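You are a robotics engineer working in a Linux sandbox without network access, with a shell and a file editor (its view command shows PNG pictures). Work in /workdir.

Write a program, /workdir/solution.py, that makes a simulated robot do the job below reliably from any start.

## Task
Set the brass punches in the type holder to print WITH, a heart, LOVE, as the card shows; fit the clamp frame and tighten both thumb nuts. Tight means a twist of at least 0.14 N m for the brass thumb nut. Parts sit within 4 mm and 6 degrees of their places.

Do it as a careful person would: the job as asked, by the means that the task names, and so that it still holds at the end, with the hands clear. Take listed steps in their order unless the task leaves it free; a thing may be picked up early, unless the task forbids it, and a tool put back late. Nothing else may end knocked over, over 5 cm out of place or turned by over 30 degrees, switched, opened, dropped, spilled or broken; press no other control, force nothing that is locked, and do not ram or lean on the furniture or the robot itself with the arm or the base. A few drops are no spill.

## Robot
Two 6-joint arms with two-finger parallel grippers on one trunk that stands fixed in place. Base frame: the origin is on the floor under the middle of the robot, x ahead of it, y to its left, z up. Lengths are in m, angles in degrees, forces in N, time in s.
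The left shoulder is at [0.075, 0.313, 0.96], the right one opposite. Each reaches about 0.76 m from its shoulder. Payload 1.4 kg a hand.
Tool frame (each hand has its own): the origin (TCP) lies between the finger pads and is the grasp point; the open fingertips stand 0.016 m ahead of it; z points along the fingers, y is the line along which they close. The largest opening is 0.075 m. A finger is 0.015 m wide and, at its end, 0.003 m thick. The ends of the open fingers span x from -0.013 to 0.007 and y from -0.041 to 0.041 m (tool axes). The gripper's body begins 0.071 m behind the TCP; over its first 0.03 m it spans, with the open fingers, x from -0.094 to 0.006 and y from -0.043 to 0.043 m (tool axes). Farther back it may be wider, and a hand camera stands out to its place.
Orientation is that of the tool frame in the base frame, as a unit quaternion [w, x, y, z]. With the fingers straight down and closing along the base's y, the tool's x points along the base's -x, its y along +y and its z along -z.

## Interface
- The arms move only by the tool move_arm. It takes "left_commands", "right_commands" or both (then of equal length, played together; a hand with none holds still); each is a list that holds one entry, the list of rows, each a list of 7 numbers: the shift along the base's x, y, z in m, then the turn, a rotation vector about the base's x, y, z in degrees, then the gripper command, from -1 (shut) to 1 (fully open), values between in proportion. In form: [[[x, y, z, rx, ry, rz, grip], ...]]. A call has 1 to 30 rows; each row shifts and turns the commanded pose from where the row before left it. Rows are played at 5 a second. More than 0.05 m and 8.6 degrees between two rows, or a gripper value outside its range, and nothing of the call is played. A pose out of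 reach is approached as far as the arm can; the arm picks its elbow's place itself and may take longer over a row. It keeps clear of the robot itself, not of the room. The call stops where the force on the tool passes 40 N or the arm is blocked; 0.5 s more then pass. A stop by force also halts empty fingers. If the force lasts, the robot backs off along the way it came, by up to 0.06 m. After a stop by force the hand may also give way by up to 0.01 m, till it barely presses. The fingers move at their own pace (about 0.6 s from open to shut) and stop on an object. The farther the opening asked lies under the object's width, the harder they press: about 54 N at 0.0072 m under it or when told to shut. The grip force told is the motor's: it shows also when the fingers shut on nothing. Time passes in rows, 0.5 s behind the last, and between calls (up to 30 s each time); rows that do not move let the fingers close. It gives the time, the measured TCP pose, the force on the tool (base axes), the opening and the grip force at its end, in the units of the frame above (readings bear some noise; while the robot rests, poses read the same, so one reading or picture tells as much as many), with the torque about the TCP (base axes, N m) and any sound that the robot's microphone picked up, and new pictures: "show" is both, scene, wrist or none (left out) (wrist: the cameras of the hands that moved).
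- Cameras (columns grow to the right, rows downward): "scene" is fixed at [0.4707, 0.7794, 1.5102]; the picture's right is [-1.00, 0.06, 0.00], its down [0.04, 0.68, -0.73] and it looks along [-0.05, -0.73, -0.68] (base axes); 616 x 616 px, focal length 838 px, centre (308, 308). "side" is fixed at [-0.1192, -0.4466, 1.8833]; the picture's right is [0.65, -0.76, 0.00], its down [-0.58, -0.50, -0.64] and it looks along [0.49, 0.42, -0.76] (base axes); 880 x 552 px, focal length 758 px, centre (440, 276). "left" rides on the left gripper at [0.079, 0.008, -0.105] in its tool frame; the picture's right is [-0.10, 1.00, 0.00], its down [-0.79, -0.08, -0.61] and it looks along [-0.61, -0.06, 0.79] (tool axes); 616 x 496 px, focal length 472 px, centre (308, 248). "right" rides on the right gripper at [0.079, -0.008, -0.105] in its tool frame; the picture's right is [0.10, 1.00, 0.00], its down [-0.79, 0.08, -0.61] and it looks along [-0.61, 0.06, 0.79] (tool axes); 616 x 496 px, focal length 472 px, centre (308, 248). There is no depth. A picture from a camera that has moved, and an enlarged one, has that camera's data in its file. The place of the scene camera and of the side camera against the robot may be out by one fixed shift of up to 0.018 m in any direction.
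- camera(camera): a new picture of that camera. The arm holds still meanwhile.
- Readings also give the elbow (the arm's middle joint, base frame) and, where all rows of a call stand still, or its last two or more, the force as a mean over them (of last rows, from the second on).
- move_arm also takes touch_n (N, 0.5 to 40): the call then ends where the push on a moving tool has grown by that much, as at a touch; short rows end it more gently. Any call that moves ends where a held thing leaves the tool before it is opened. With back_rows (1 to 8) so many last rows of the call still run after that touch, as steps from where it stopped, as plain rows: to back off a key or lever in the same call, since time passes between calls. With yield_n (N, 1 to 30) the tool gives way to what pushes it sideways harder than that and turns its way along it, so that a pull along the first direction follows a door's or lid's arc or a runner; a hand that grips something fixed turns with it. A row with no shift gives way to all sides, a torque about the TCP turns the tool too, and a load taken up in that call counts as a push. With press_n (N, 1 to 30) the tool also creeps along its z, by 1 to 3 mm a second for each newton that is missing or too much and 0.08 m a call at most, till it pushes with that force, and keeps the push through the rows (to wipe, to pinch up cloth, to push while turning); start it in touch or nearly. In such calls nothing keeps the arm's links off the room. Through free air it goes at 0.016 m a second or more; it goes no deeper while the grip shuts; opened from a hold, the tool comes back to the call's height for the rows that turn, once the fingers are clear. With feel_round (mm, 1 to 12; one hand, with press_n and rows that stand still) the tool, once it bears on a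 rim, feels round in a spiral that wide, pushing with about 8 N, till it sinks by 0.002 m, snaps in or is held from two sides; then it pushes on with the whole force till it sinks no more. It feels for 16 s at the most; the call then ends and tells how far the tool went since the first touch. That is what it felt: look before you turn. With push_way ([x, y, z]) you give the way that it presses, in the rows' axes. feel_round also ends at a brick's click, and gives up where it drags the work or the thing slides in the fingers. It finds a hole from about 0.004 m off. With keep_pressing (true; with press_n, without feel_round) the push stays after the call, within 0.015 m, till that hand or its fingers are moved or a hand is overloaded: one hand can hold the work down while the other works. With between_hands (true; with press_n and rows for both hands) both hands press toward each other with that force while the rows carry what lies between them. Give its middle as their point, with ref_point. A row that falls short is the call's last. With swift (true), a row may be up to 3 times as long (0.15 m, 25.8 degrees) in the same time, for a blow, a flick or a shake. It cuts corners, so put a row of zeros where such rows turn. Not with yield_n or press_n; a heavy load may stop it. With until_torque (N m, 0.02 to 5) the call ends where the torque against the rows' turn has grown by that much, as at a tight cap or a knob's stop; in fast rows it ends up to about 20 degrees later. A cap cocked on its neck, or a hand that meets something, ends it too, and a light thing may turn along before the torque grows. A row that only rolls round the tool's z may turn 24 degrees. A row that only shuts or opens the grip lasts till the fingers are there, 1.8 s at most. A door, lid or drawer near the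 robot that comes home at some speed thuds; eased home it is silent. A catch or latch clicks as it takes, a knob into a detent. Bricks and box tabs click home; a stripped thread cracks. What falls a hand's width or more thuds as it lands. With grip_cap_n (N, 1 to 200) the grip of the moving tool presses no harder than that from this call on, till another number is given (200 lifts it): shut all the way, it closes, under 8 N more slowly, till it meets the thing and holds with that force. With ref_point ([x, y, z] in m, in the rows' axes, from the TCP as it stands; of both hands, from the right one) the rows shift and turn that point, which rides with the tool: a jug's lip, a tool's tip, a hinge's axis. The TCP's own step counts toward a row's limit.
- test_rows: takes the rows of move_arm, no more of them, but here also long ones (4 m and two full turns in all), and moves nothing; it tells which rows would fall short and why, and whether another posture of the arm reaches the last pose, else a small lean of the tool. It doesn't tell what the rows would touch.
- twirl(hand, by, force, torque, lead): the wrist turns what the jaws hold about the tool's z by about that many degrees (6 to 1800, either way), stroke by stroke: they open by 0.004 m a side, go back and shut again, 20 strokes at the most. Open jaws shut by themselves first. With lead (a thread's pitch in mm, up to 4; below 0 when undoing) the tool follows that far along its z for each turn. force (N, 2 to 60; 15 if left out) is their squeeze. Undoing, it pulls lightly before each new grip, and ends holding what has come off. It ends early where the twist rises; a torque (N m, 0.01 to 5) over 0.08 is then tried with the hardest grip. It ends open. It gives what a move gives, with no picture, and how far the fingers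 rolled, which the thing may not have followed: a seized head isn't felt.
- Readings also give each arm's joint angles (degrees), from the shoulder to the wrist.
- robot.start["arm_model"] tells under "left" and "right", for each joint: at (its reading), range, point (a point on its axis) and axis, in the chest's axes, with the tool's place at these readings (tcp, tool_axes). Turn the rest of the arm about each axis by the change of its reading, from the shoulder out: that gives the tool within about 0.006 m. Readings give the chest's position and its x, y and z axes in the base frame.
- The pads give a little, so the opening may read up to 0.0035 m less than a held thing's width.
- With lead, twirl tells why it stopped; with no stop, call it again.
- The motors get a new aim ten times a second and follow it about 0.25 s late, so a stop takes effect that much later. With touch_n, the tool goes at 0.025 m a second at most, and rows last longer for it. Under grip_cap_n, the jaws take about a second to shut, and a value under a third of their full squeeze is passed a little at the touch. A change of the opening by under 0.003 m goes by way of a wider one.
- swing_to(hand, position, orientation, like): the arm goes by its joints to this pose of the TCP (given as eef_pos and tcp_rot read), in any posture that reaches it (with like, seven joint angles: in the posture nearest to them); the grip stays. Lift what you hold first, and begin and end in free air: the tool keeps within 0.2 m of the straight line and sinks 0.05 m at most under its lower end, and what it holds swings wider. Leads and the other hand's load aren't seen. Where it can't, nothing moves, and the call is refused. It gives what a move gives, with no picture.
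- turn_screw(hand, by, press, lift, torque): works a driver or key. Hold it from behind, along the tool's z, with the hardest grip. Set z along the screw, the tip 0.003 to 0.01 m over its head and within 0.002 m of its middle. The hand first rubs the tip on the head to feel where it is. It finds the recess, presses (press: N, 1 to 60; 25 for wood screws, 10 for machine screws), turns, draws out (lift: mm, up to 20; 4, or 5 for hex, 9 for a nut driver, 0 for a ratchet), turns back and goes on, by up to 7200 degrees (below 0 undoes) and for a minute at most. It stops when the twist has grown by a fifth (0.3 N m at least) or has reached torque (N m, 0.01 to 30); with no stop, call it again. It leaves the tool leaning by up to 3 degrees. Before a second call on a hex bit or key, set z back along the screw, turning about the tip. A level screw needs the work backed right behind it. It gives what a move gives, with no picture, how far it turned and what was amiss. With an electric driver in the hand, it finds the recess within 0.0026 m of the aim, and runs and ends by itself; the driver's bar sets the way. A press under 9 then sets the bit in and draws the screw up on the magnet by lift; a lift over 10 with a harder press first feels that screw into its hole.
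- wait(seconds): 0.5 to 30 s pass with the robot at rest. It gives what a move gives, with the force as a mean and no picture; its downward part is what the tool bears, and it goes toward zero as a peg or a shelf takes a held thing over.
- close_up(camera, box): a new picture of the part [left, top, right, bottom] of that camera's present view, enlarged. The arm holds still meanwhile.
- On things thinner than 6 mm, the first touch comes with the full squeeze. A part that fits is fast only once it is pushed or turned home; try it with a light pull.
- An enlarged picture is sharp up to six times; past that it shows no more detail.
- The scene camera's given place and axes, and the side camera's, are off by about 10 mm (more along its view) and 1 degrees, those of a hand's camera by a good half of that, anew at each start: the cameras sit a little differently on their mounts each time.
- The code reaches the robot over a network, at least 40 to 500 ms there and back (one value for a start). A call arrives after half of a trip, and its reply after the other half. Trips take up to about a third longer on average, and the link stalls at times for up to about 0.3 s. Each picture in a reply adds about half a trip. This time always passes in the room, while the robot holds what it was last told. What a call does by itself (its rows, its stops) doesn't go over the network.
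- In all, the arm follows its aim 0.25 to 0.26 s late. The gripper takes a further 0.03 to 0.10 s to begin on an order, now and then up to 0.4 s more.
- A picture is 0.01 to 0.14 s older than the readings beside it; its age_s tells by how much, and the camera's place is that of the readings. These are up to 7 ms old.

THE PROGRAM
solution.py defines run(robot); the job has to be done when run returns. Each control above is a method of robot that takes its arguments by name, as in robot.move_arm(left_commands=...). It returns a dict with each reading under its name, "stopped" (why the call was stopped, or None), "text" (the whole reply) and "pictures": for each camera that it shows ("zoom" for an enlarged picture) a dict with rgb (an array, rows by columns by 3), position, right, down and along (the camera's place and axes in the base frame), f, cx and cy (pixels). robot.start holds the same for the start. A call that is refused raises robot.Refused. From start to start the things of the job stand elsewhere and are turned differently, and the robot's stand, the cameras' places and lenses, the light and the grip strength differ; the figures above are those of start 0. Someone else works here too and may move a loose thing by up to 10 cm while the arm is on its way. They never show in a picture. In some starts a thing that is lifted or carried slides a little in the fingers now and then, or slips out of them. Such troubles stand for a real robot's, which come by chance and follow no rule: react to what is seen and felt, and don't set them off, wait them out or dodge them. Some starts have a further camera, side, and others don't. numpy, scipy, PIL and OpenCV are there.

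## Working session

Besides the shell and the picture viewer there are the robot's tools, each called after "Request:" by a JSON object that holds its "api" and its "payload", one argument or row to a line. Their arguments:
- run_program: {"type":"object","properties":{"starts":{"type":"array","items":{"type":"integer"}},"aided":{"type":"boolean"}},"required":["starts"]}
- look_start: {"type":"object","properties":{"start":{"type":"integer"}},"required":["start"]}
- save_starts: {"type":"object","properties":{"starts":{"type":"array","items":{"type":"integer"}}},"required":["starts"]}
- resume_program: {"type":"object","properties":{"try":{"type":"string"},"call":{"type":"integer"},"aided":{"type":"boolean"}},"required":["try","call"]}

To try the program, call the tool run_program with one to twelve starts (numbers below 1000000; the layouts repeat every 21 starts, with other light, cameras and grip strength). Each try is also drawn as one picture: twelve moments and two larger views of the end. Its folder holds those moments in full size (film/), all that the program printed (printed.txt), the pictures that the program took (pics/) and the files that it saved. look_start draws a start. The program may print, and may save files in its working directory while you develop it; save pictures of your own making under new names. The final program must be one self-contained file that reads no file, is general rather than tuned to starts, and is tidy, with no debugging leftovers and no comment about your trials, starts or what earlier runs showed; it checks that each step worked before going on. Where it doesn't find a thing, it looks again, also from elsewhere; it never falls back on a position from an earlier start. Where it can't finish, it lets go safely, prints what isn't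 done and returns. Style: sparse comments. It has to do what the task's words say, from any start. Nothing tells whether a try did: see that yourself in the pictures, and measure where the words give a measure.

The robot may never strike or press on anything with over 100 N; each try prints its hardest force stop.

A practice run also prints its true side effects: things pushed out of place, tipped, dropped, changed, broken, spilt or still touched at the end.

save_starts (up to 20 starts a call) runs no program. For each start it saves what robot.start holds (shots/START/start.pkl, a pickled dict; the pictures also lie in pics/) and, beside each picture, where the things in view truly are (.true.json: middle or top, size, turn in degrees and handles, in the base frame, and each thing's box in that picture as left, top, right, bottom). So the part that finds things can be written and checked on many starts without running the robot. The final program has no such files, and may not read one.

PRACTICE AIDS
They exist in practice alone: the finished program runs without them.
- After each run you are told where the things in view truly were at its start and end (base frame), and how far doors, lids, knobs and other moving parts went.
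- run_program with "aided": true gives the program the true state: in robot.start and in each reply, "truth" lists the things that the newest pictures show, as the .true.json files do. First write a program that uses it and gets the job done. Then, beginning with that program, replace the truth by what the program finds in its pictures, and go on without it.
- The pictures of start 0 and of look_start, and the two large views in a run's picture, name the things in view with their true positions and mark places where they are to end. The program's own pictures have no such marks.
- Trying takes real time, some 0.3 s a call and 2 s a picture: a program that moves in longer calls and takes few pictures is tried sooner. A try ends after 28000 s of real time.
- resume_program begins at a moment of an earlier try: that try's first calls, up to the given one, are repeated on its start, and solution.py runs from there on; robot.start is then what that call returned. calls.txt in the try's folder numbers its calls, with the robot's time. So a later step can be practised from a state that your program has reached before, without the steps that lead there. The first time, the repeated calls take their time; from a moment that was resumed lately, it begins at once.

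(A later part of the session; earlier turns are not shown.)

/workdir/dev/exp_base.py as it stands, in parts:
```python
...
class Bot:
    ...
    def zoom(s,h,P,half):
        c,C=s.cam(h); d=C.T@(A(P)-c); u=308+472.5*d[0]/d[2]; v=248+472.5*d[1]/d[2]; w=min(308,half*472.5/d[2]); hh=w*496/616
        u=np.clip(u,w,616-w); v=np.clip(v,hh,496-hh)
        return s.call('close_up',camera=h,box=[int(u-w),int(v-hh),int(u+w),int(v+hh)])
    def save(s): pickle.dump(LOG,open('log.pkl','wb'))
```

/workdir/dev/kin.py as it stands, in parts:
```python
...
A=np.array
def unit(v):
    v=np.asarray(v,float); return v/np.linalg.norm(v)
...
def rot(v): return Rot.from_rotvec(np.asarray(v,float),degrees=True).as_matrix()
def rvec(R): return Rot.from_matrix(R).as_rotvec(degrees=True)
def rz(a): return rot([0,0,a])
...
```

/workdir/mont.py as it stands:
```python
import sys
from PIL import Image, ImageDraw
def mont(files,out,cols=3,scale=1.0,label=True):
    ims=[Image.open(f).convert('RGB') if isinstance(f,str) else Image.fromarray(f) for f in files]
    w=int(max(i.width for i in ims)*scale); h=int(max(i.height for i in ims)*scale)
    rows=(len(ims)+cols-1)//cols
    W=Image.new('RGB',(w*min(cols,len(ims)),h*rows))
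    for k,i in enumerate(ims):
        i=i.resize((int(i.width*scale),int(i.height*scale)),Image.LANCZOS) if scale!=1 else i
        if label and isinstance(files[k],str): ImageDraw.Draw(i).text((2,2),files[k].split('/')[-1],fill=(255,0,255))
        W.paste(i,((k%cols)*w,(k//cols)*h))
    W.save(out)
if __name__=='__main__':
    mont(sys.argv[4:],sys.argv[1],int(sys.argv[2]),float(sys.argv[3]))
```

Request:
{"api": "run_program", "payload": {
  "starts": [1,8,13],
  "aided": true
}}

```text
start 1: the program ran to its end; ended at 48 s after 40 calls; force stops 0; side effects: none; picture: runs/006_start1/film.png
truly, at the start (base frame, m): type holder middle [0.476, -0.111, 0.775], turned 76.0 degrees; letter w punch middle [0.338, 0.228, 0.772], turned -92.0 degrees; letter i punch middle [0.298, 0.162, 0.772], turned -170.0 degrees; letter t punch middle [0.502, 0.239, 0.772], turned 32.0 degrees; letter h punch middle [0.417, 0.142, 0.782], turned 116.0 degrees; heart punch middle [0.455, 0.272, 0.772], turned 20.0 degrees; letter l punch middle [0.332, 0.171, 0.783], turned 28.0 degrees; letter o punch middle [0.376, 0.036, 0.783], turned 38.0 degrees; letter v punch middle [0.297, 0.022, 0.772], turned 113.0 degrees; letter e punch middle [0.434, 0.219, 0.772], turned 173.0 degrees; clamp frame middle [0.349, -0.13, 0.774], turned -92.0 degrees; brass thumb nut middle [0.574, -0.041, 0.765], turned -87.0 degrees; brass thumb nut middle [0.324, -0.345, 0.765], turned -121.0 degrees; letter n punch middle [0.418, 0.081, 0.78], turned -90.0 degrees; type board middle [0.418, 0.1, 0.765], turned -90.0 degrees; letter a punch middle [0.48, 0.157, 0.78], turned -90.0 degrees
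truly, at the end (base frame, m): type holder middle [0.476, -0.111, 0.775], turned 76.0 degrees; letter w punch middle [0.338, 0.228, 0.772], turned -92.0 degrees; letter i punch middle [0.298, 0.162, 0.772], turned -170.0 degrees; letter t punch middle [0.502, 0.239, 0.772], turned 32.0 degrees; letter h punch middle [0.417, 0.142, 0.782], turned 116.0 degrees; heart punch middle [0.455, 0.272, 0.772], turned 20.0 degrees; letter l punch middle [0.332, 0.171, 0.783], turned 28.0 degrees; letter o punch middle [0.376, 0.036, 0.783], turned 38.0 degrees; letter v punch middle [0.297, 0.022, 0.772], turned 113.0 degrees; letter e punch middle [0.434, 0.219, 0.772], turned 173.0 degrees; clamp frame middle [0.349, -0.13, 0.774], turned -92.0 degrees; brass thumb nut middle [0.574, -0.041, 0.765], turned -87.0 degrees; brass thumb nut middle [0.324, -0.345, 0.765], turned -121.0 degrees; plywood tag middle [0.6, 0.04, 0.762], turned -109.0 degrees; letter f punch middle [0.48, 0.081, 0.78], turned -90.0 degrees; varnish brush middle [0.67, -0.135, 0.765], turned 9.0 degrees
TIME parked 4.9 4.6
TIME pic 6.1 4.6
SHOT 5 heart punch
SHOT 7 letter t punch
SHOT 9 letter w punch
SHOT 11 letter e punch
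SHOT 13 letter l punch
SHOT 15 letter i punch
SHOT 17 letter a punch
SHOT 19 letter h punch
SHOT 21 letter n punch
SHOT 23 letter o punch
SHOT 25 letter v punch
TIME punches 32.6 25.2
SHOT 28 type holder
SHOT 30 type holder
   ## ['right hand out of reach, approached as far as the arm can: row 9 (row 9: joint 4 at its end (1 is at the shoulder); short by 0.002 m and 3.0 degrees)']
SHOT 32 type holder
SHOT 34 type holder
SHOT 36 clamp frame
SHOT 38 clamp frame
SHOT 40 brass thumb nut
TIME end 58.1 48.3

start 8: the program ran to its end; ended at 52 s after 40 calls; force stops 0; side effects: none; picture: runs/006_start8/film.png
truly, at the start (base frame, m): type holder middle [0.456, -0.083, 0.775], turned 95.0 degrees; letter w punch middle [0.307, 0.025, 0.772], turned -166.0 degrees; letter i punch middle [0.407, 0.248, 0.772], turned 30.0 degrees; letter t punch middle [0.442, 0.069, 0.783], turned 166.0 degrees; letter h punch middle [0.308, 0.119, 0.772], turned 17.0 degrees; heart punch middle [0.5, 0.28, 0.772], turned -101.0 degrees; letter l punch middle [0.351, 0.133, 0.782], turned -133.0 degrees; letter o punch middle [0.317, 0.265, 0.772], turned -179.0 degrees; letter v punch middle [0.364, 0.244, 0.772], turned 98.0 degrees; letter e punch middle [0.363, 0.347, 0.772], turned -122.0 degrees; clamp frame middle [0.38, -0.072, 0.774], turned -90.0 degrees; brass thumb nut middle [0.343, -0.229, 0.765], turned 50.0 degrees; brass thumb nut middle [0.548, 0.018, 0.765], turned 98.0 degrees; frame rest middle [0.38, -0.072, 0.766], turned -90.0 degrees; letter n punch middle [0.418, 0.131, 0.78], turned -90.0 degrees; type board middle [0.418, 0.15, 0.765], turned -90.0 degrees
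truly, at the end (base frame, m): type holder middle [0.456, -0.083, 0.775], turned 95.0 degrees; letter w punch middle [0.307, 0.025, 0.772], turned -166.0 degrees; letter i punch middle [0.407, 0.248, 0.772], turned 30.0 degrees; letter t punch middle [0.442, 0.069, 0.783], turned 166.0 degrees; letter h punch middle [0.308, 0.119, 0.772], turned 17.0 degrees; heart punch middle [0.5, 0.28, 0.772], turned -101.0 degrees; letter l punch middle [0.351, 0.133, 0.782], turned -133.0 degrees; letter o punch middle [0.317, 0.265, 0.772], turned -179.0 degrees; letter v punch middle [0.364, 0.244, 0.772], turned 98.0 degrees; letter e punch middle [0.386, 0.298, 0.772], turned -121.0 degrees; clamp frame middle [0.38, -0.072, 0.774], turned -90.0 degrees; brass thumb nut middle [0.343, -0.229, 0.765], turned 50.0 degrees; brass thumb nut middle [0.548, 0.018, 0.765], turned 98.0 degrees; setting card middle [0.486, -0.296, 0.815], turned -95.0 degrees; frame rest middle [0.38, -0.072, 0.766], turned -90.0 degrees; plywood plaque middle [0.615, -0.28, 0.764], turned -102.0 degrees
TIME parked 3.2 4.6
TIME pic 4.3 4.6
SHOT 5 letter e punch
SHOT 7 heart punch
SHOT 9 letter o punch
SHOT 11 letter i punch
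SHOT 13 letter v punch
SHOT 15 letter a punch
SHOT 17 letter l punch
SHOT 19 letter n punch
SHOT 21 letter h punch
SHOT 23 letter t punch
SHOT 25 letter w punch
TIME punches 33.8 27.4
SHOT 28 type holder
SHOT 30 type holder
SHOT 32 type holder
   ## ['right hand out of reach, approached as far as the arm can: row 4 (row 4: joint 4 at its end (1 is at the shoulder); short by 0.002 m and 6.0 degrees)']
SHOT 34 type holder
SHOT 36 clamp frame
SHOT 38 clamp frame
SHOT 40 brass thumb nut
TIME end 62.3 51.6

start 13: the program ran to its end; ended at 60 s after 40 calls; force stops 0; side effects: none; picture: runs/006_start13/film.png
truly, at the start (base frame, m): type holder middle [0.476, -0.079, 0.775], turned -99.0 degrees; letter w punch middle [0.322, 0.084, 0.783], turned -147.0 degrees; letter i punch middle [0.421, 0.303, 0.772], turned 44.0 degrees; letter t punch middle [0.341, 0.326, 0.772], turned 21.0 degrees; letter h punch middle [0.329, 0.032, 0.772], turned -53.0 degrees; heart punch middle [0.527, 0.134, 0.772], turned -1.0 degrees; letter l punch middle [0.466, 0.245, 0.777], turned 20.0 degrees; letter o punch middle [0.522, 0.063, 0.769], turned -167.0 degrees; letter v punch middle [0.41, 0.26, 0.767], turned 72.0 degrees; letter e punch middle [0.536, 0.234, 0.772], turned -87.0 degrees; clamp frame middle [0.388, -0.078, 0.774], turned -91.0 degrees; brass thumb nut middle [0.365, -0.271, 0.765], turned 67.0 degrees; brass thumb nut middle [0.33, -0.341, 0.765], turned 73.0 degrees; frame rest middle [0.388, -0.078, 0.766], turned -91.0 degrees; letter n punch middle [0.404, 0.134, 0.78], turned -94.0 degrees; type board middle [0.405, 0.153, 0.765], turned -94.0 degrees
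truly, at the end (base frame, m): type holder middle [0.476, -0.079, 0.775], turned -99.0 degrees; letter w punch middle [0.322, 0.084, 0.783], turned -147.0 degrees; letter i punch middle [0.421, 0.303, 0.772], turned 44.0 degrees; letter t punch middle [0.341, 0.326, 0.772], turned 21.0 degrees; letter h punch middle [0.329, 0.032, 0.772], turned -53.0 degrees; heart punch middle [0.527, 0.134, 0.772], turned -1.0 degrees; letter l punch middle [0.466, 0.245, 0.777], turned 20.0 degrees; letter o punch middle [0.522, 0.063, 0.769], turned -167.0 degrees; letter v punch middle [0.41, 0.26, 0.767], turned 72.0 degrees; letter e punch middle [0.536, 0.234, 0.772], turned -87.0 degrees; clamp frame middle [0.388, -0.078, 0.774], turned -91.0 degrees; brass thumb nut middle [0.365, -0.271, 0.765], turned 67.0 degrees; brass thumb nut middle [0.33, -0.341, 0.765], turned 73.0 degrees; setting card middle [0.497, -0.295, 0.815], turned -84.0 degrees; frame rest middle [0.388, -0.078, 0.766], turned -91.0 degrees; plywood plaque middle [0.615, -0.28, 0.764], turned -102.0 degrees
TIME parked 3.4 4.7
TIME pic 4.9 4.7
SHOT 5 letter t punch
SHOT 7 letter i punch
SHOT 9 letter v punch
SHOT 11 letter l punch
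SHOT 13 letter e punch
SHOT 15 letter a punch
SHOT 17 heart punch
SHOT 19 letter n punch
SHOT 21 letter w punch
SHOT 23 letter o punch
SHOT 25 letter h punch
TIME punches 36.7 32.9
SHOT 28 type holder
SHOT 30 type holder
   ## ['right hand out of reach, approached as far as the arm can: row 5 (row 5: joint 4 at its end (1 is at the shoulder); short by 0.002 m and 3.0 degrees)']
SHOT 32 type holder
SHOT 34 type holder
SHOT 36 clamp frame
SHOT 38 clamp frame
SHOT 40 brass thumb nut
TIME end 65.7 59.1
```

```bash
cd /workdir; ls runs; for R in $(ls -d runs/* | tail -3); do grep -v SHOT $R/printed.txt | cut -c1-200; stat -c '%y' $R/printed.txt; done
```

```text
003_start0
004_start1
005_start1
006_start1
006_start13
006_start8
TIME parked 4.9 4.6
TIME pic 6.1 4.6
TIME punches 32.6 25.2
   ## ['right hand out of reach, approached as far as the arm can: row 9 (row 9: joint 4 at its end (1 is at the shoulder); short by 0.002 m and 3.0 degrees)']
TIME end 58.1 48.3
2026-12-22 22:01:00.576169909 +0000
TIME parked 3.4 4.7
TIME pic 4.9 4.7
TIME punches 36.7 32.9
   ## ['right hand out of reach, approached as far as the arm can: row 5 (row 5: joint 4 at its end (1 is at the shoulder); short by 0.002 m and 3.0 degrees)']
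TIME end 65.7 59.1
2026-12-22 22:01:05.992170107 +0000
TIME parked 3.2 4.6
TIME pic 4.3 4.6
TIME punches 33.8 27.4
   ## ['right hand out of reach, approached as far as the arm can: row 4 (row 4: joint 4 at its end (1 is at the shoulder); short by 0.002 m and 6.0 degrees)']
TIME end 62.3 51.6
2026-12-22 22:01:08.304170192 +0000
```

```bash
cd /workdir
python3 mont.py v/a.png 4 0.75 $(ls runs/006_start13/pics/*zoom.png | head -11) $(ls runs/006_start13/pics/*zoom.png | tail -1); ls runs/006_start13 runs/006_start13/pics
```

```text
runs/006_start13:
calls.txt
film
film.png
log.pkl
pics
printed.txt
solution.py

runs/006_start13/pics:
000_left.json
000_left.png
000_right.json
000_right.png
000_scene.json
000_scene.png
000_side.json
000_side.png
003_scene.json
003_scene.png
005_zoom.json
005_zoom.png
007_zoom.json
007_zoom.png
010_zoom.json
010_zoom.png
012_zoom.json
012_zoom.png
014_zoom.json
014_zoom.png
017_zoom.json
017_zoom.png
019_zoom.json
019_zoom.png
022_zoom.json
022_zoom.png
024_zoom.json
024_zoom.png
027_zoom.json
027_zoom.png
029_zoom.json
029_zoom.png
033_zoom.json
033_zoom.png
036_zoom.json
036_zoom.png
038_zoom.json
038_zoom.png
041_zoom.json
041_zoom.png
043_zoom.json
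043_zoom.png
046_zoom.json
046_zoom.png
048_zoom.json
048_zoom.png
```

View /workdir/v/a.png

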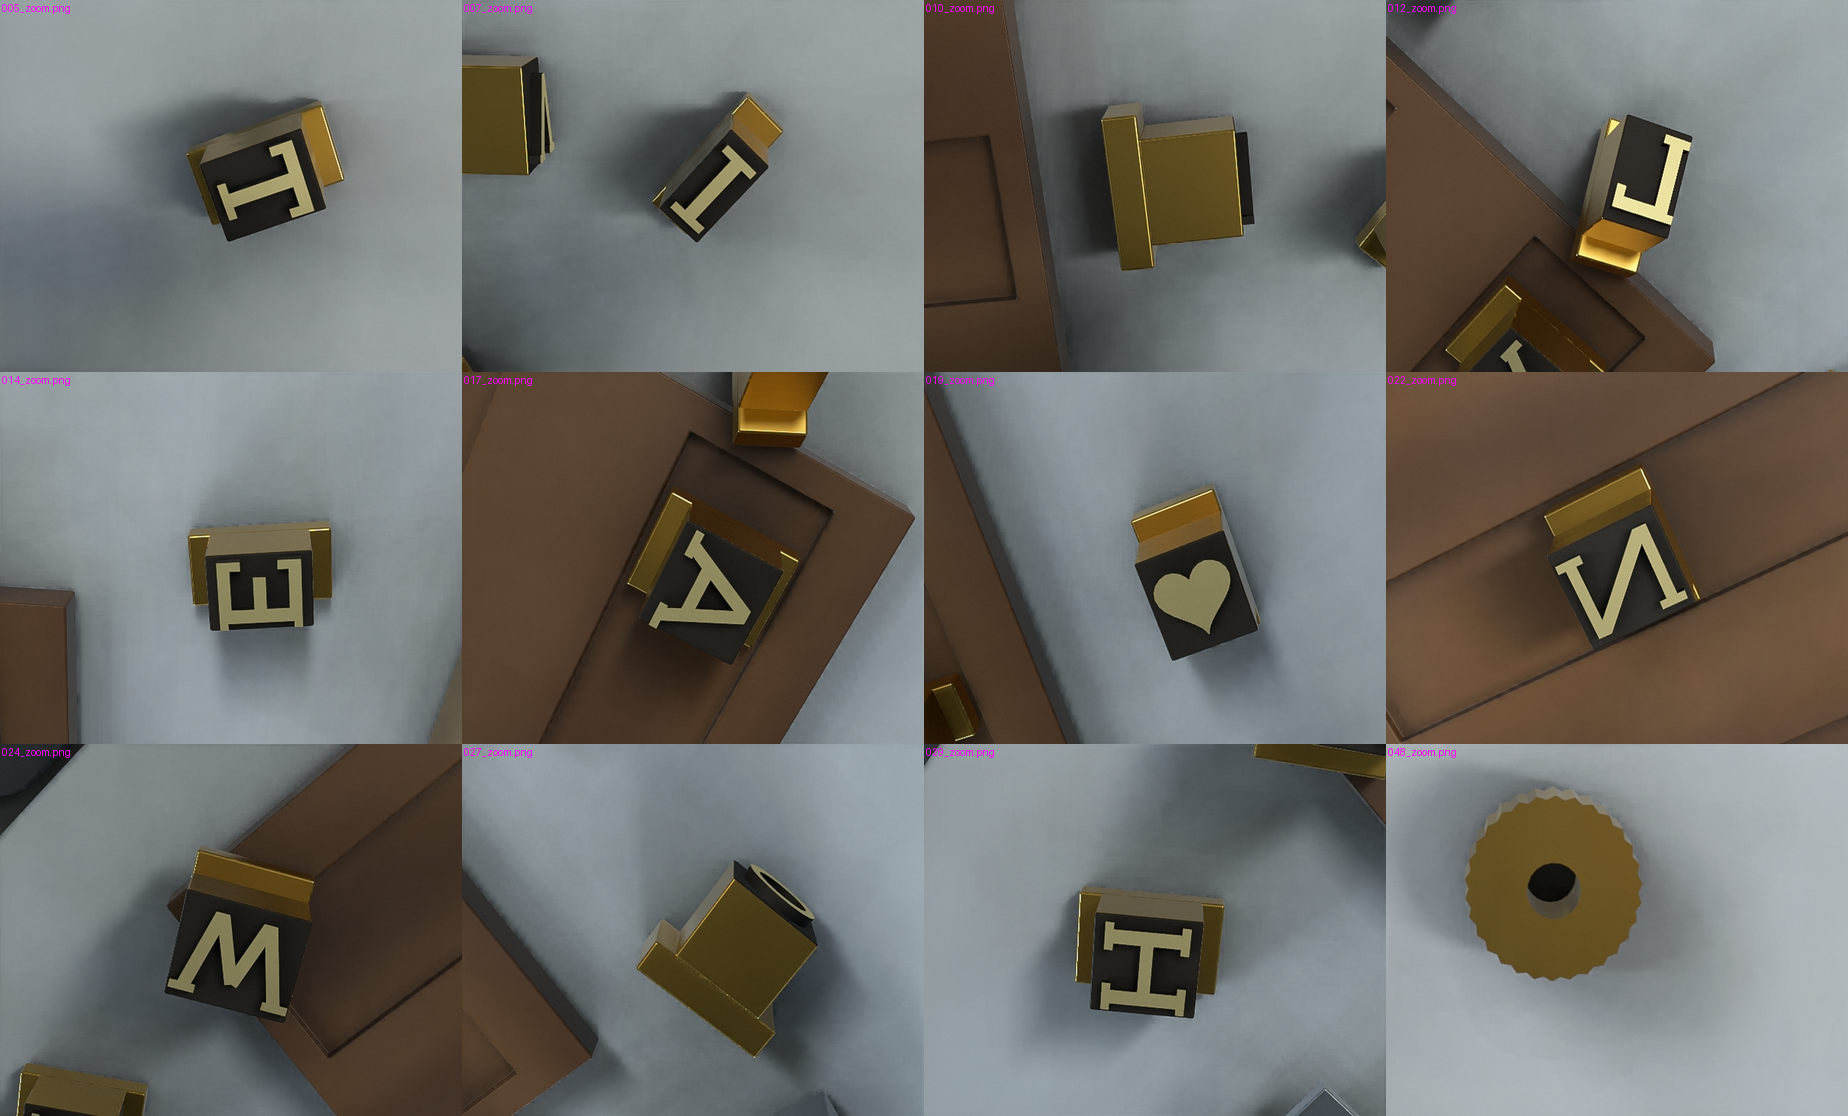

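```bash
cd /workdir; python3 mont.py v/a.png 3 1 runs/006_start13/pics/{033,038,041,046}_zoom.png $(ls runs/006_start8/pics/*zoom.png | tail -7 | sed -n '1p;4p')
```

```text
(no output)
```

View /workdir/v/a.png

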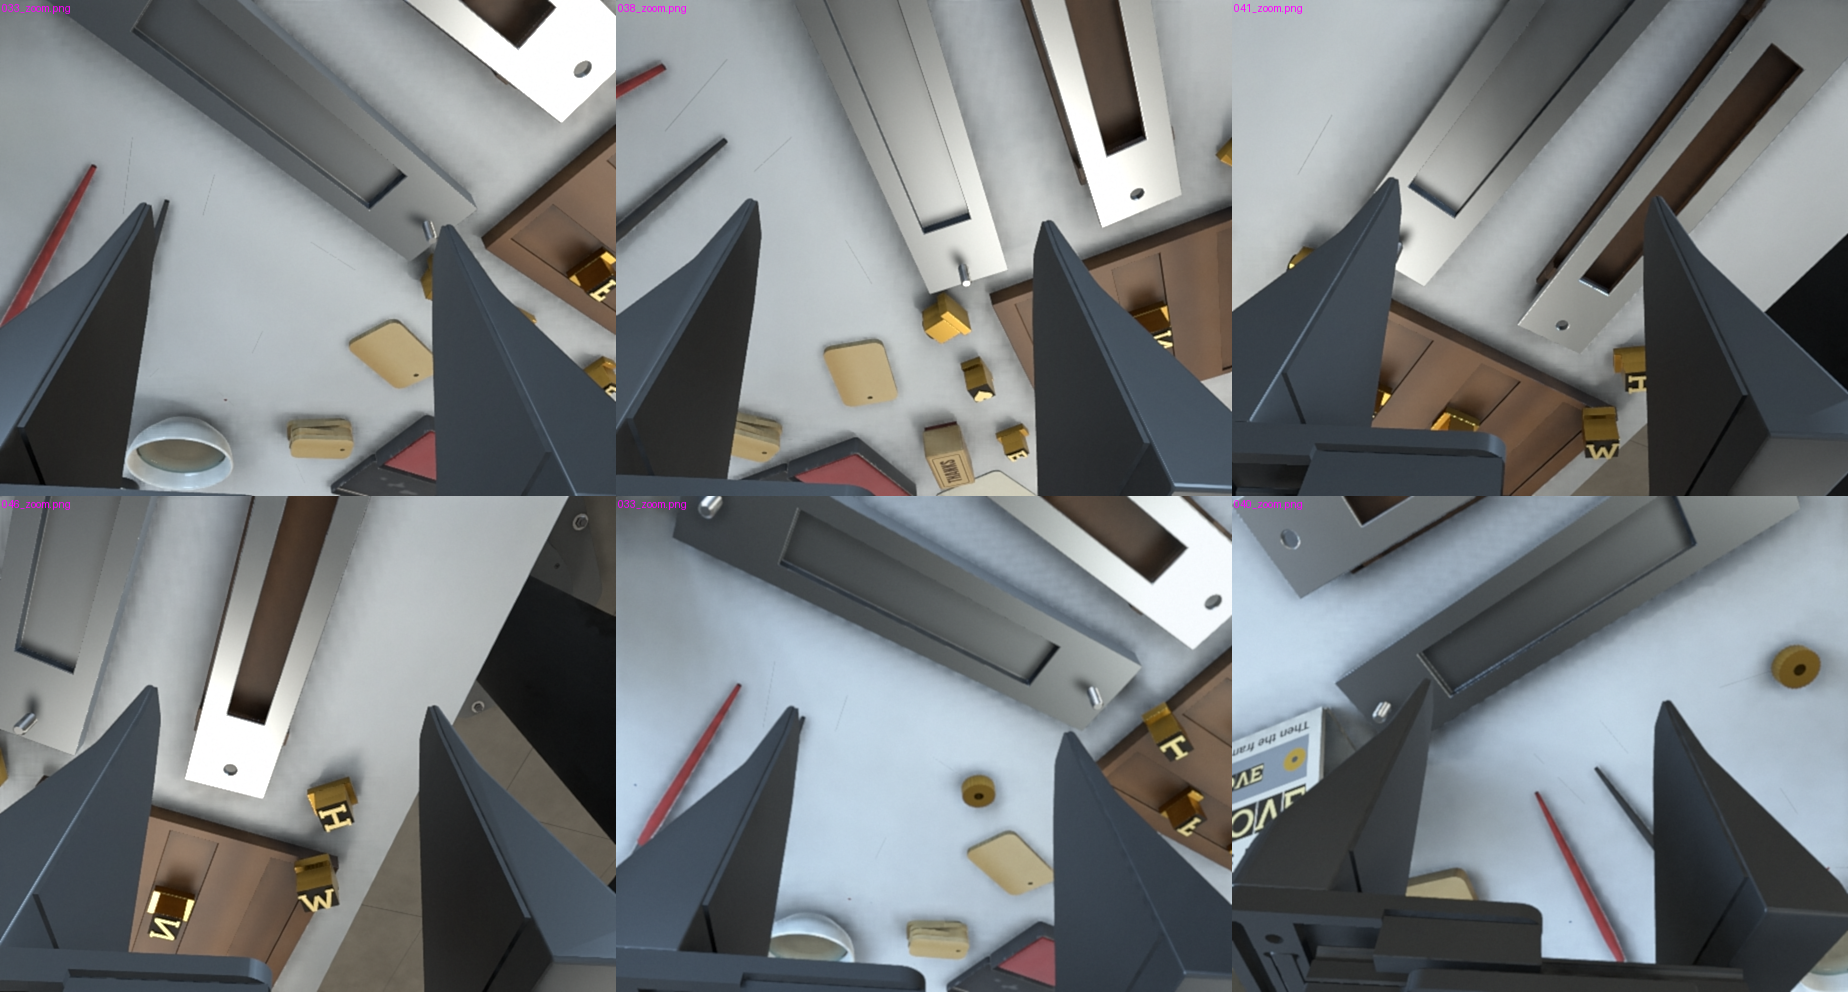

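```bash
cd /workdir; cat > dev/vis0.py <<'E'
import cv2, json, pickle, glob
from kin import *
class View:
    def __init__(s,rgb,pos,axes,f,cx,cy):
        s.rgb,s.pos,s.axes,s.f,s.c=rgb,A(pos,float),A(axes,float),f,A([cx-.5,cy-.5])
        u,_,vt=np.linalg.svd(s.axes); s.axes=u@vt
        s.lab=cv2.GaussianBlur(cv2.cvtColor(rgb.astype(np.float32)/255,cv2.COLOR_RGB2Lab),(0,0),.7)
        s.mask=np.ones(rgb.shape[:2],np.uint8)
    def project(s,P):
        d=(P-s.pos)@s.axes
        return s.c+s.f*d[...,:2]/d[...,2:]
    def ray(s,uv):
        uv=np.asarray(uv,float)
        return np.concatenate([(uv-s.c)/s.f,np.ones(uv.shape[:-1]+(1,))],-1)@s.axes.T
    def onplane(s,uv,z):
        r=s.ray(uv); return s.pos+r*((z-s.pos[2])/r[...,2:])
def load(f):
    d=json.load(open(f.replace('.png','.json')))
    return View(cv2.imread(f)[...,::-1].copy(),d['position'],np.c_[d['right'],d['down'],d['along']],d['f'],d['cx'],d['cy'])
def loop(pts): return [(A(pts[i],float),A(pts[(i+1)%len(pts)],float)) for i in range(len(pts))]
def rect(a,b,z): return loop([(-a,-b,z),(a,-b,z),(a,b,z),(-a,b,z)])
def posts(a,b,z0,z1): return [(A([i*a,j*b,z0]),A([i*a,j*b,z1])) for i in(-1,1) for j in(-1,1)]
def ring(x,r,z,n=16): return loop([(x+r*np.cos(t),r*np.sin(t),z) for t in np.arange(n)*2*np.pi/n])
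def samples(segs,counts):
    P,T,I=[],[],[]
    for k,((a,b),n) in enumerate(zip(segs,counts)):
        t=(np.arange(n)+.5)/n; P.append(a+np.outer(t,b-a)); T.append(np.tile(unit(b-a),(n,1))); I+=[k]*n
    return np.vstack(P),np.vstack(T),A(I)
def hidden(P,eye,boxes):
    d=eye-P; d=np.where(abs(d)<1e-9,1e-9,d); out=np.zeros(len(P),bool)
    for lo,hi in boxes:
        a,b=(A(lo)+1e-4-P)/d,(A(hi)-1e-4-P)/d
        t0,t1=np.minimum(a,b).max(1),np.maximum(a,b).min(1)
        out|=(t1>np.maximum(t0,0))&(t0<1)
    return out
def search(v,uv,n,r,tw=2):
    s=np.arange(-r-1,r+2); t=np.c_[-n[:,1],n[:,0]]
    prof=0
    for k in range(-tw,tw+1):
        g=(uv[:,None]+s[None,:,None]*n[:,None]+k*t[:,None]).astype(np.float32)
        prof=prof+cv2.remap(v.lab,g[...,0],g[...,1],cv2.INTER_LINEAR,borderMode=cv2.BORDER_REPLICATE)/(2*tw+1)
    m=np.linalg.norm(prof[:,2:]-prof[:,:-2],axis=2)/2
    pk=(m[:,1:-1]>=m[:,:-2])&(m[:,1:-1]>m[:,2:])
    ss=s[2:-2]; mm=m[:,1:-1]
    sc=pk*mm/(mm+2.5)*np.exp(-.5*(ss/(.6*r))**2)
    j=sc.argmax(1); i=np.arange(len(uv))
    a,b,c=m[i,j],m[i,j+1],m[i,j+2]
    off=ss[j]+np.clip(.5*(a-c)/np.minimum(a-2*b+c,-1e-6),-.5,.5)
    return off,np.where(sc[i,j]>0,b*b/(b*b+1.5**2),0)
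def measure(v,P,T,boxes,R,t,r):
    ok=~hidden(P,R.T@(v.pos-t),boxes)
    W=P@R.T+t; uv=v.project(W); d=v.project(W+1e-4*T@R.T)-uv; n=np.c_[d[:,1],-d[:,0]]; n/=np.linalg.norm(n,axis=1)[:,None]+1e-12
    H,Wd=v.mask.shape
    ok&=(uv[:,0]>2)&(uv[:,1]>2)&(uv[:,0]<Wd-3)&(uv[:,1]<H-3)
    ok[ok]&=v.mask[uv[ok,1].astype(int),uv[ok,0].astype(int)]>0
    i=np.flatnonzero(ok); off,w=search(v,uv[i],n[i],r)
    return i,uv[i]+off[:,None]*n[i],n[i],w
def fitpose(v,P,T,boxes,R,t,ranges):
    for r in ranges:
        i,q,n,w=measure(v,P,T,boxes,R,t,r)
        for _ in range(4):
            W=P[i]@R.T+t; e=((q-v.project(W))*n).sum(1)
            d=(W-v.pos)@v.axes
            g=np.c_[n,-(n*d[:,:2]).sum(1)/d[:,2]]*(v.f/d[:,2:])@v.axes.T
            J=np.c_[g,np.cross(W-t,g)]
            ww=w/(1+(e/max(.6,r*.2))**2)**2
            x=np.linalg.solve(J.T@(J*ww[:,None])+np.diag([1e4]*3+[30]*3),J.T@(ww*e))
            t=t+x[:3]; R=rot(np.degrees(x[3:]))@R
    return R,t,float((w*(abs(e)<1.2)).mean())
def coarse(v,P,T,boxes,R,t,reach,yaws,blur=2):
    lab=cv2.GaussianBlur(v.lab,(0,0),1); gx,gy=cv2.Sobel(lab,cv2.CV_32F,1,0)/8,cv2.Sobel(lab,cv2.CV_32F,0,1)/8
    a,b,m=(gx*gx-gy*gy).sum(2),(2*gx*gy).sum(2),(gx*gx+gy*gy).sum(2)
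    F=cv2.GaussianBlur(np.dstack([a,b])/(m+2)[...,None]*v.mask[...,None],(0,0),blur).astype(np.float32)
    st=blur*np.linalg.norm(t-v.pos)/v.f; g=np.arange(-reach,reach+1e-9,st); D=np.stack(np.meshgrid(g,g,[0]),-1).reshape(-1,3)
    best=(-9,)
    for y in yaws:
        Ry=rz(y)@R; ok=~hidden(P,Ry.T@(v.pos-t),boxes); W=P[ok]@Ry.T+t
        d=v.project(W+1e-4*T[ok]@Ry.T)-v.project(W); an=2*np.arctan2(d[:,0],-d[:,1])
        uv=v.project(W[None]+D[:,None]).astype(np.float32)
        s=cv2.remap(F,uv[...,0],uv[...,1],cv2.INTER_NEAREST)
        sc=(s[...,0]*np.cos(an)+s[...,1]*np.sin(an)).mean(1); k=sc.argmax()
        if sc[k]>best[0]: best=(sc[k],Ry,t+D[k])
    return best[1:]
def draw(v,P,boxes,R,t,img=None,col=(255,0,255),S=1):
    img=cv2.resize(v.rgb,None,fx=S,fy=S,interpolation=cv2.INTER_CUBIC) if img is None else img
    ok=~hidden(P,R.T@(v.pos-t),boxes)
    for u in (v.project(P[ok]@R.T+t)+.5)*S-.5: cv2.circle(img,(int(round(u[0])),int(round(u[1]))),1 if S>1 else 0,col,-1)
    return img
def shots(run):
    log=pickle.load(open(run+'/log.pkl','rb')); fs=sorted(glob.glob(run+'/pics/*zoom.png'))
    names=[l.split(' ',2)[2].strip() for l in open(run+'/printed.txt') if l.startswith('SHOT')]
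    calls=[c for c in log if c[0]=='close_up']
    known={}
    for c in log:
        for t in c[2].get('truth',[]): known.setdefault(t['name'],t)
    out=[]
    for f,n,c in zip(fs,names,calls):
        tr=[t for t in c[2].get('truth',[]) if t['name']==n] or [known[n]]
        out.append((f,n,tr[0],c))
    return out
E
cat > dev/m_punch.py <<'E'
from vis0 import *
import sys; sys.path.insert(0,'.')
from mont import mont
from scipy.optimize import least_squares
def punch(w,fl,fh,bd,bh):
    a=w/2
    segs=rect(a,fl/2,0)+posts(a,fl/2,0,fh)+rect(a,bd/2,bh)+posts(a,bd/2,fh,bh)
    for s in(-1,1):
        segs+=[(A([-a,s*fl/2,fh]),A([a,s*fl/2,fh])),(A([-a,s*bd/2,fh]),A([a,s*bd/2,fh]))]+[(A([k*a,s*bd/2,fh]),A([k*a,s*fl/2,fh])) for k in(-1,1)]
    return segs,[((-a,-fl/2,0),(a,fl/2,fh)),((-a,-bd/2,0),(a,bd/2,bh))]
D=[.026,.005,.018,.022]
CN=[max(2,int(np.linalg.norm(a-b)/.001)) for a,b in punch(.015,*D)[0]]
if __name__=='__main__':
  obs=[];ims=[]
  for run in ('runs/006_start1','runs/006_start8','runs/006_start13'):
    for f,n,t,c in shots(run):
        if 'punch' not in n or t['tilt']>3: continue
        v=load(f); segs,bx=punch(t['size'][0],*D); P,T,I=samples(segs,CN)
        t0=A(t['centre'])-[0,0,.012]
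        R,tt=coarse(v,P,T,bx,rz(t['yaw']),t0,.02,[-4,0,4],4)
        R,tt,q=fitpose(v,P,T,bx,R,tt,[12,8,6,4,3])
        print(run[-2:],n,round(q,2),np.round((tt-t0)*1e3,1),np.round(rvec(R@rz(-t['yaw'])),1))
        obs.append([v,n,t,R,tt,q,f])
        ims.append(draw(v,P,bx,R,tt)[100:400,150:470])
  mont(ims,'v/a.png',6,1)
  pickle.dump([(o[6],o[1],o[2],o[3],o[4],o[5]) for o in obs],open('dev/punch_obs.pkl','wb'))
E
python3 dev/m_punch.py
```

```text
t1 heart punch 0.66 [  2.1  -0.4 -11.4] [-0.   0.5 -0.2]
t1 letter t punch 0.83 [ 0.6 -4.8 -8.9] [ 0.1 -0.3 -0.1]
t1 letter w punch 0.64 [  2.6  -0.6 -12.8] [0.3 1.1 0.2]
t1 letter e punch 0.84 [ 1.7  0.4 -9.1] [ 0.1  0.5 -0.1]
t1 letter l punch 0.68 [ 2.3 -0.9 -8.5] [-0.5  0.5 -0. ]
t1 letter i punch 0.71 [ 2.  -1.3 -9.3] [ 0.   0.6 -0.1]
t1 letter a punch 0.63 [-0.3 -2.1 -8.4] [0.2 0.2 0.5]
t1 letter n punch 0.66 [-0.6 -3.7 -7.5] [0.  0.3 0.3]
t1 letter o punch 0.57 [-0.8 -3.5 -7.2] [-0.2 -0.   0.8]
t1 letter v punch 0.88 [-0.4 -4.2 -6. ] [-0.3  0.4  0.2]
t8 letter e punch 0.19 [ 8.6 19.1 -5.9] [-0.1  2.8 -0.3]
t8 heart punch 0.67 [ 4.2 -6.4 -4.6] [-1.4  1.2  0. ]
t8 letter o punch 0.77 [ 4.5  1.3 -0.9] [-1.4  0.6 -0.2]
t8 letter i punch 0.73 [ 3.2  0.6 -0.7] [-1.8  2.   0.1]
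t8 letter v punch 0.72 [3.1 0.7 0.3] [-1.1  1.5 -0.6]
t8 letter a punch 0.71 [ 2.4 -5.  -2. ] [ 0.2  1.8 -0.3]
t8 letter n punch 0.63 [ 3.2 -2.4 -0.3] [-0.5  1.6 -0.2]
t8 letter h punch 0.65 [4.2 0.6 1.1] [-0.8  0.7 -0.3]
t8 letter t punch 0.85 [-1.1 -6.6 -4.3] [-1.2  2.6 -0.9]
t8 letter w punch 0.66 [ 3.8 -1.1 -1.1] [-0.7  2.6 -0.5]
13 letter t punch 0.78 [-0.4  5.7 -8. ] [ 0.5  0.1 -2.4]
13 letter i punch 0.71 [-0.   3.1 -9. ] [ 0.5 -0.1 -2.2]
13 letter e punch 0.91 [ 5.5 -3.9 -4.9] [ 0.9 -0.9 -2.4]
13 letter a punch 0.67 [ 4.1 -2.4 -3.9] [-0.1 -0.9 -2.4]
13 heart punch 0.72 [ 4.8 -8.  -6.3] [-0.1 -1.3 -2.3]
13 letter n punch 0.56 [1.9 0.4 0.7] [ 0.1 -0.9 -1.8]
13 letter w punch 0.72 [ 3.9 -2.5 -9.2] [-0.5 -0.2 -2.3]
13 letter h punch 0.79 [ 1.3 -3.8 -3.3] [-0.5 -0.3 -2.7]
```

View /workdir/v/a.png

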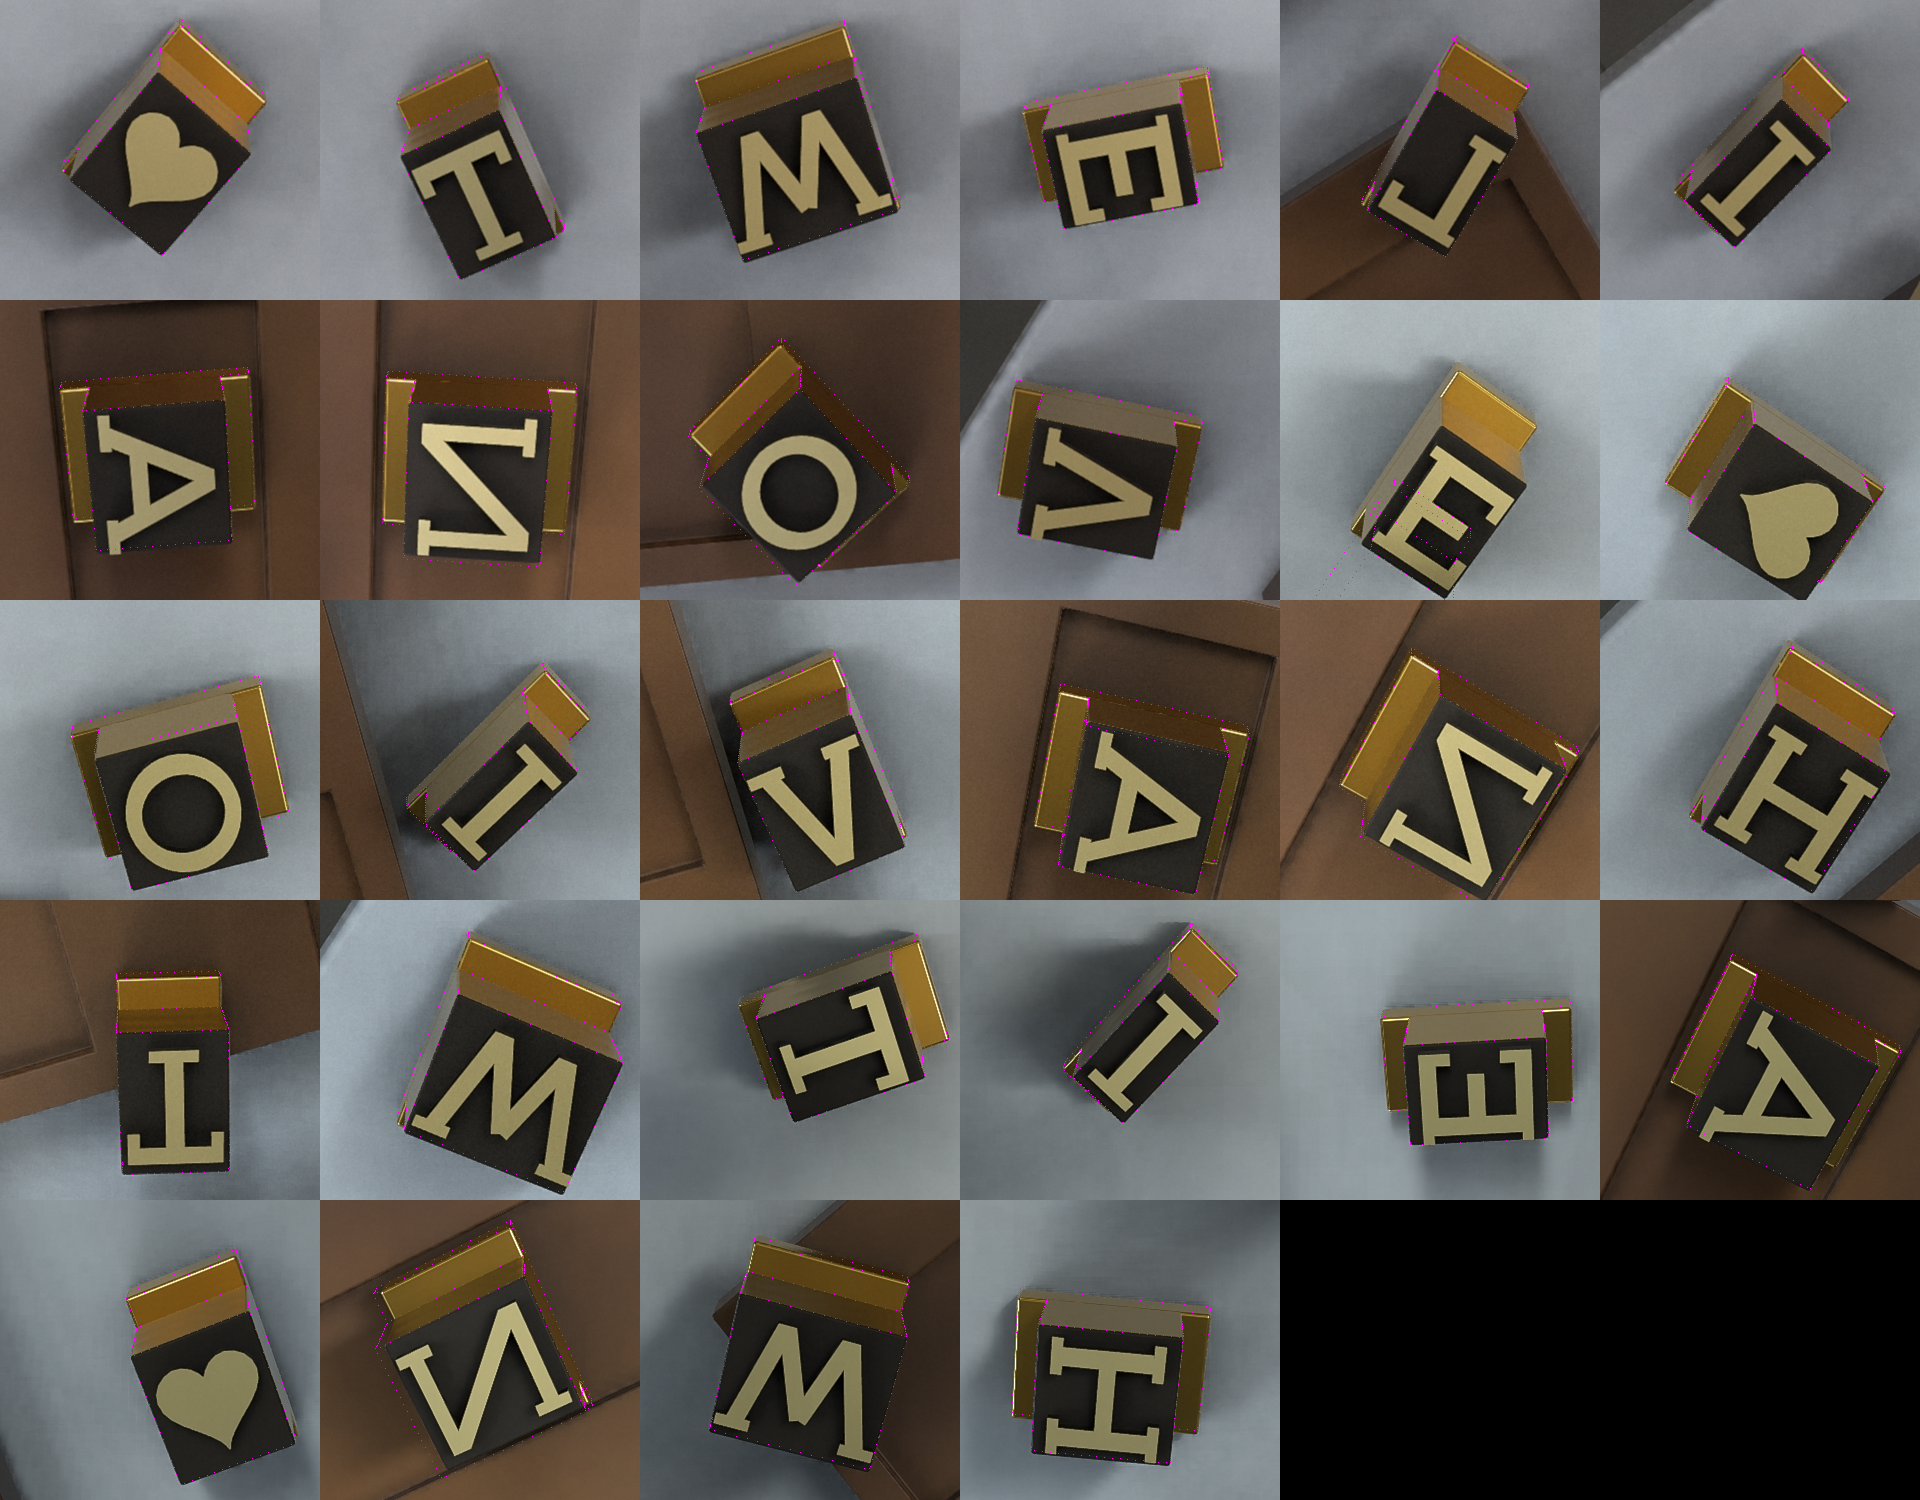

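```bash
cd /workdir; cat > dev/joint.py <<'E'
from vis0 import *
def jointfit(obs,build,x0,iters=(4,3,2,2),prior=None):
    "obs: list of [view,key,R,t]; build(key,x)->(P,T,boxes)"
    x=A(x0,float); n=len(x)
    for r in iters:
        M=[]
        for v,k,R,t in obs:
            P,T,bx=build(k,x); M.append(measure(v,P,T,bx,R,t,r))
        for _ in range(3):
            N=n+6*len(obs); H=np.zeros((N,N)); g=np.zeros(N); es=[]
            for j,((v,k,R,t),(i,q,nn,w)) in enumerate(zip(obs,M)):
                P=build(k,x)[0][i]; W=P@R.T+t; e=((q-v.project(W))*nn).sum(1)
                d=(W-v.pos)@v.axes
                G=np.c_[nn,-(nn*d[:,:2]).sum(1)/d[:,2]]*(v.f/d[:,2:])@v.axes.T
                Jx=np.stack([(((build(k,x+1e-5*np.eye(n)[a])[0][i]-P)@R.T)*G).sum(1)/1e-5 for a in range(n)],1)
                J=np.c_[Jx,G,np.cross(W-t,G)]; ww=w/(1+(e/.7)**2)**2
                idx=np.r_[:n,n+6*j:n+6*j+6]
                H[np.ix_(idx,idx)]+=J.T@(J*ww[:,None]); g[idx]+=J.T@(ww*e); es.append(e[w>.5])
            H+=np.diag([1e4]*n+([1e4]*3+[10]*3)*len(obs))
            s=np.linalg.solve(H,g); x+=s[:n]
            for j,o in enumerate(obs):
                o[3]=o[3]+s[n+6*j:n+6*j+3]; o[2]=rot(np.degrees(s[n+6*j+3:n+6*j+6]))@o[2]
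    print('median |e|',np.median(abs(np.concatenate(es))))
    return x,np.sqrt(np.diag(np.linalg.inv(H))[:n])
E
cat > dev/m2.py <<'E'
from m_punch import *
from joint import *
O=[o for o in pickle.load(open('dev/punch_obs.pkl','rb')) if o[5]>.565]
names=sorted({o[1] for o in O}); W0={o[1]:o[2]['size'][0] for o in O}
def build(k,x):
    segs,bx=punch(x[3+names.index(k)],.026,*x[:3]); P,T,_=samples(segs,CN); return P,T,bx
obs=[[load(o[0]),o[1],o[3],o[4]] for o in O]
x,sd=jointfit(obs,build,[.005,.018,.022]+[W0[n] for n in names])
print(np.round(x[:3]*1e3,2),np.round(sd[:3]*1e3,2)); print({n:round(w*1e3,2) for n,w in zip(names,x[3:])})
for o,oo in zip(obs,O): print(oo[0][9:17],o[1],np.round((o[3]-A(oo[2]['centre'])+[0,0,.012])*1e3,1),np.round(rvec(o[2]@rz(-oo[2]['yaw'])),1))
pickle.dump([(oo[0],o[1],o[2],o[3]) for o,oo in zip(obs,O)],open('dev/punch_obs2.pkl','wb'))
# letter height: offset of glyph centre vs view direction
S=20; g=(np.arange(26*S)-13*S+.5)/S*1e-3; X,Y=np.meshgrid(g,-g)
for z in (.0235,.024,.0245):
    res=[]
    for v,k,R,t in obs:
        uv=v.project(np.stack([X,Y,0*X+z],-1)@R.T+t).astype(np.float32); L=cv2.remap(v.lab,uv[...,0],uv[...,1],cv2.INTER_LINEAR)[...,0]
        if k.split()[-2] in 'ioht':
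            ins=(abs(X)<W0[k]/2-.0003)&(abs(Y)<.0085); lo,hi=np.percentile(L[ins],[10,95]); m=((L>(lo+hi)/2)&ins).astype(np.uint8)
            nl,lb,st,ce=cv2.connectedComponentsWithStats(m); j=1+st[1:,4].argmax(); c=(st[j,:2]+st[j,2:4]/2)/S-13
            res.append(c)
    print(z,np.round(np.mean(res,0),3),np.round(np.std(res,0),3))
E
python3 dev/m2.py
```

```text
median |e| 0.16305092932033072
[ 6.66 17.99 23.4 ] [0.1  0.01 0.19]
{'heart punch': np.float64(15.77), 'letter a punch': np.float64(18.06), 'letter e punch': np.float64(12.86), 'letter h punch': np.float64(16.2), 'letter i punch': np.float64(8.93), 'letter l punch': np.float64(11.97), 'letter n punch': np.float64(19.41), 'letter o punch': np.float64(17.41), 'letter t punch': np.float64(13.96), 'letter v punch': np.float64(14.94), 'letter w punch': np.float64(21.55)}
start1/p heart punch [  1.8  -0.1 -10.7] [ 0.   0.2 -0.1]
start1/p letter t punch [  0.6  -4.9 -10.1] [-0.1 -0.2 -0.1]
start1/p letter w punch [  2.3  -0.3 -10.3] [0.1 0.3 0.2]
start1/p letter e punch [ 1.8  0.4 -9.9] [-0.1  0.  -0. ]
start1/p letter l punch [ 2.3 -0.9 -9.9] [-0.3  0.4  0.1]
start1/p letter i punch [  2.1  -1.3 -10.3] [-0.2  0.2 -0.2]
start1/p letter a punch [-0.3 -2.3 -9.7] [-0.4  0.1  0.4]
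start1/p letter n punch [-0.5 -3.5 -8.5] [-0.5  0.1  0.4]
start1/p letter o punch [-0.7 -3.4 -8.3] [-0.5  0.3  0.8]
start1/p letter v punch [-0.3 -4.4 -7.4] [-0.8  0.2  0.2]
start8/p heart punch [ 3.8 -6.2 -4.5] [-1.7  1.9  0. ]
start8/p letter o punch [ 4.3  1.3 -1.6] [-1.5  1.3 -0.2]
start8/p letter i punch [ 3.2  0.7 -1.7] [-1.4  1.6  0.1]
start8/p letter v punch [ 2.9  0.7 -0.8] [-1.3  1.6 -0.7]
start8/p letter a punch [ 2.4 -5.3 -3.4] [-0.8  1.8 -0.3]
start8/p letter n punch [ 3.1 -2.3 -1.8] [-0.9  1.8 -0.3]
start8/p letter h punch [ 4.1  0.6 -0.8] [-0.7  1.2 -0.1]
start8/p letter t punch [-1.1 -6.5 -5.5] [-1.1  2.6 -1. ]
start8/p letter w punch [ 3.4 -0.6  0.7] [-0.7  2.3 -0.4]
start13/ letter t punch [-0.2  5.8 -9.5] [ 0.8 -0.2 -2.4]
start13/ letter i punch [-0.2  3.2 -9.7] [ 0.9 -0.1 -2.1]
start13/ letter e punch [ 5.4 -4.  -5.8] [ 0.2 -0.8 -2.4]
start13/ letter a punch [ 4.1 -2.4 -5.4] [ 0.1 -0.9 -2.3]
start13/ heart punch [ 5.  -7.6 -5.7] [-0.1 -1.2 -2.4]
start13/ letter w punch [ 3.4 -2.  -6.8] [-0.6 -0.2 -2.4]
start13/ letter h punch [ 1.5 -4.1 -4.6] [-1.  -0.6 -2.7]
0.0235 [0.017 0.127] [0.405 0.355]
0.024 [0.03  0.105] [0.329 0.283]
0.0245 [0.03  0.075] [0.252 0.202]
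```

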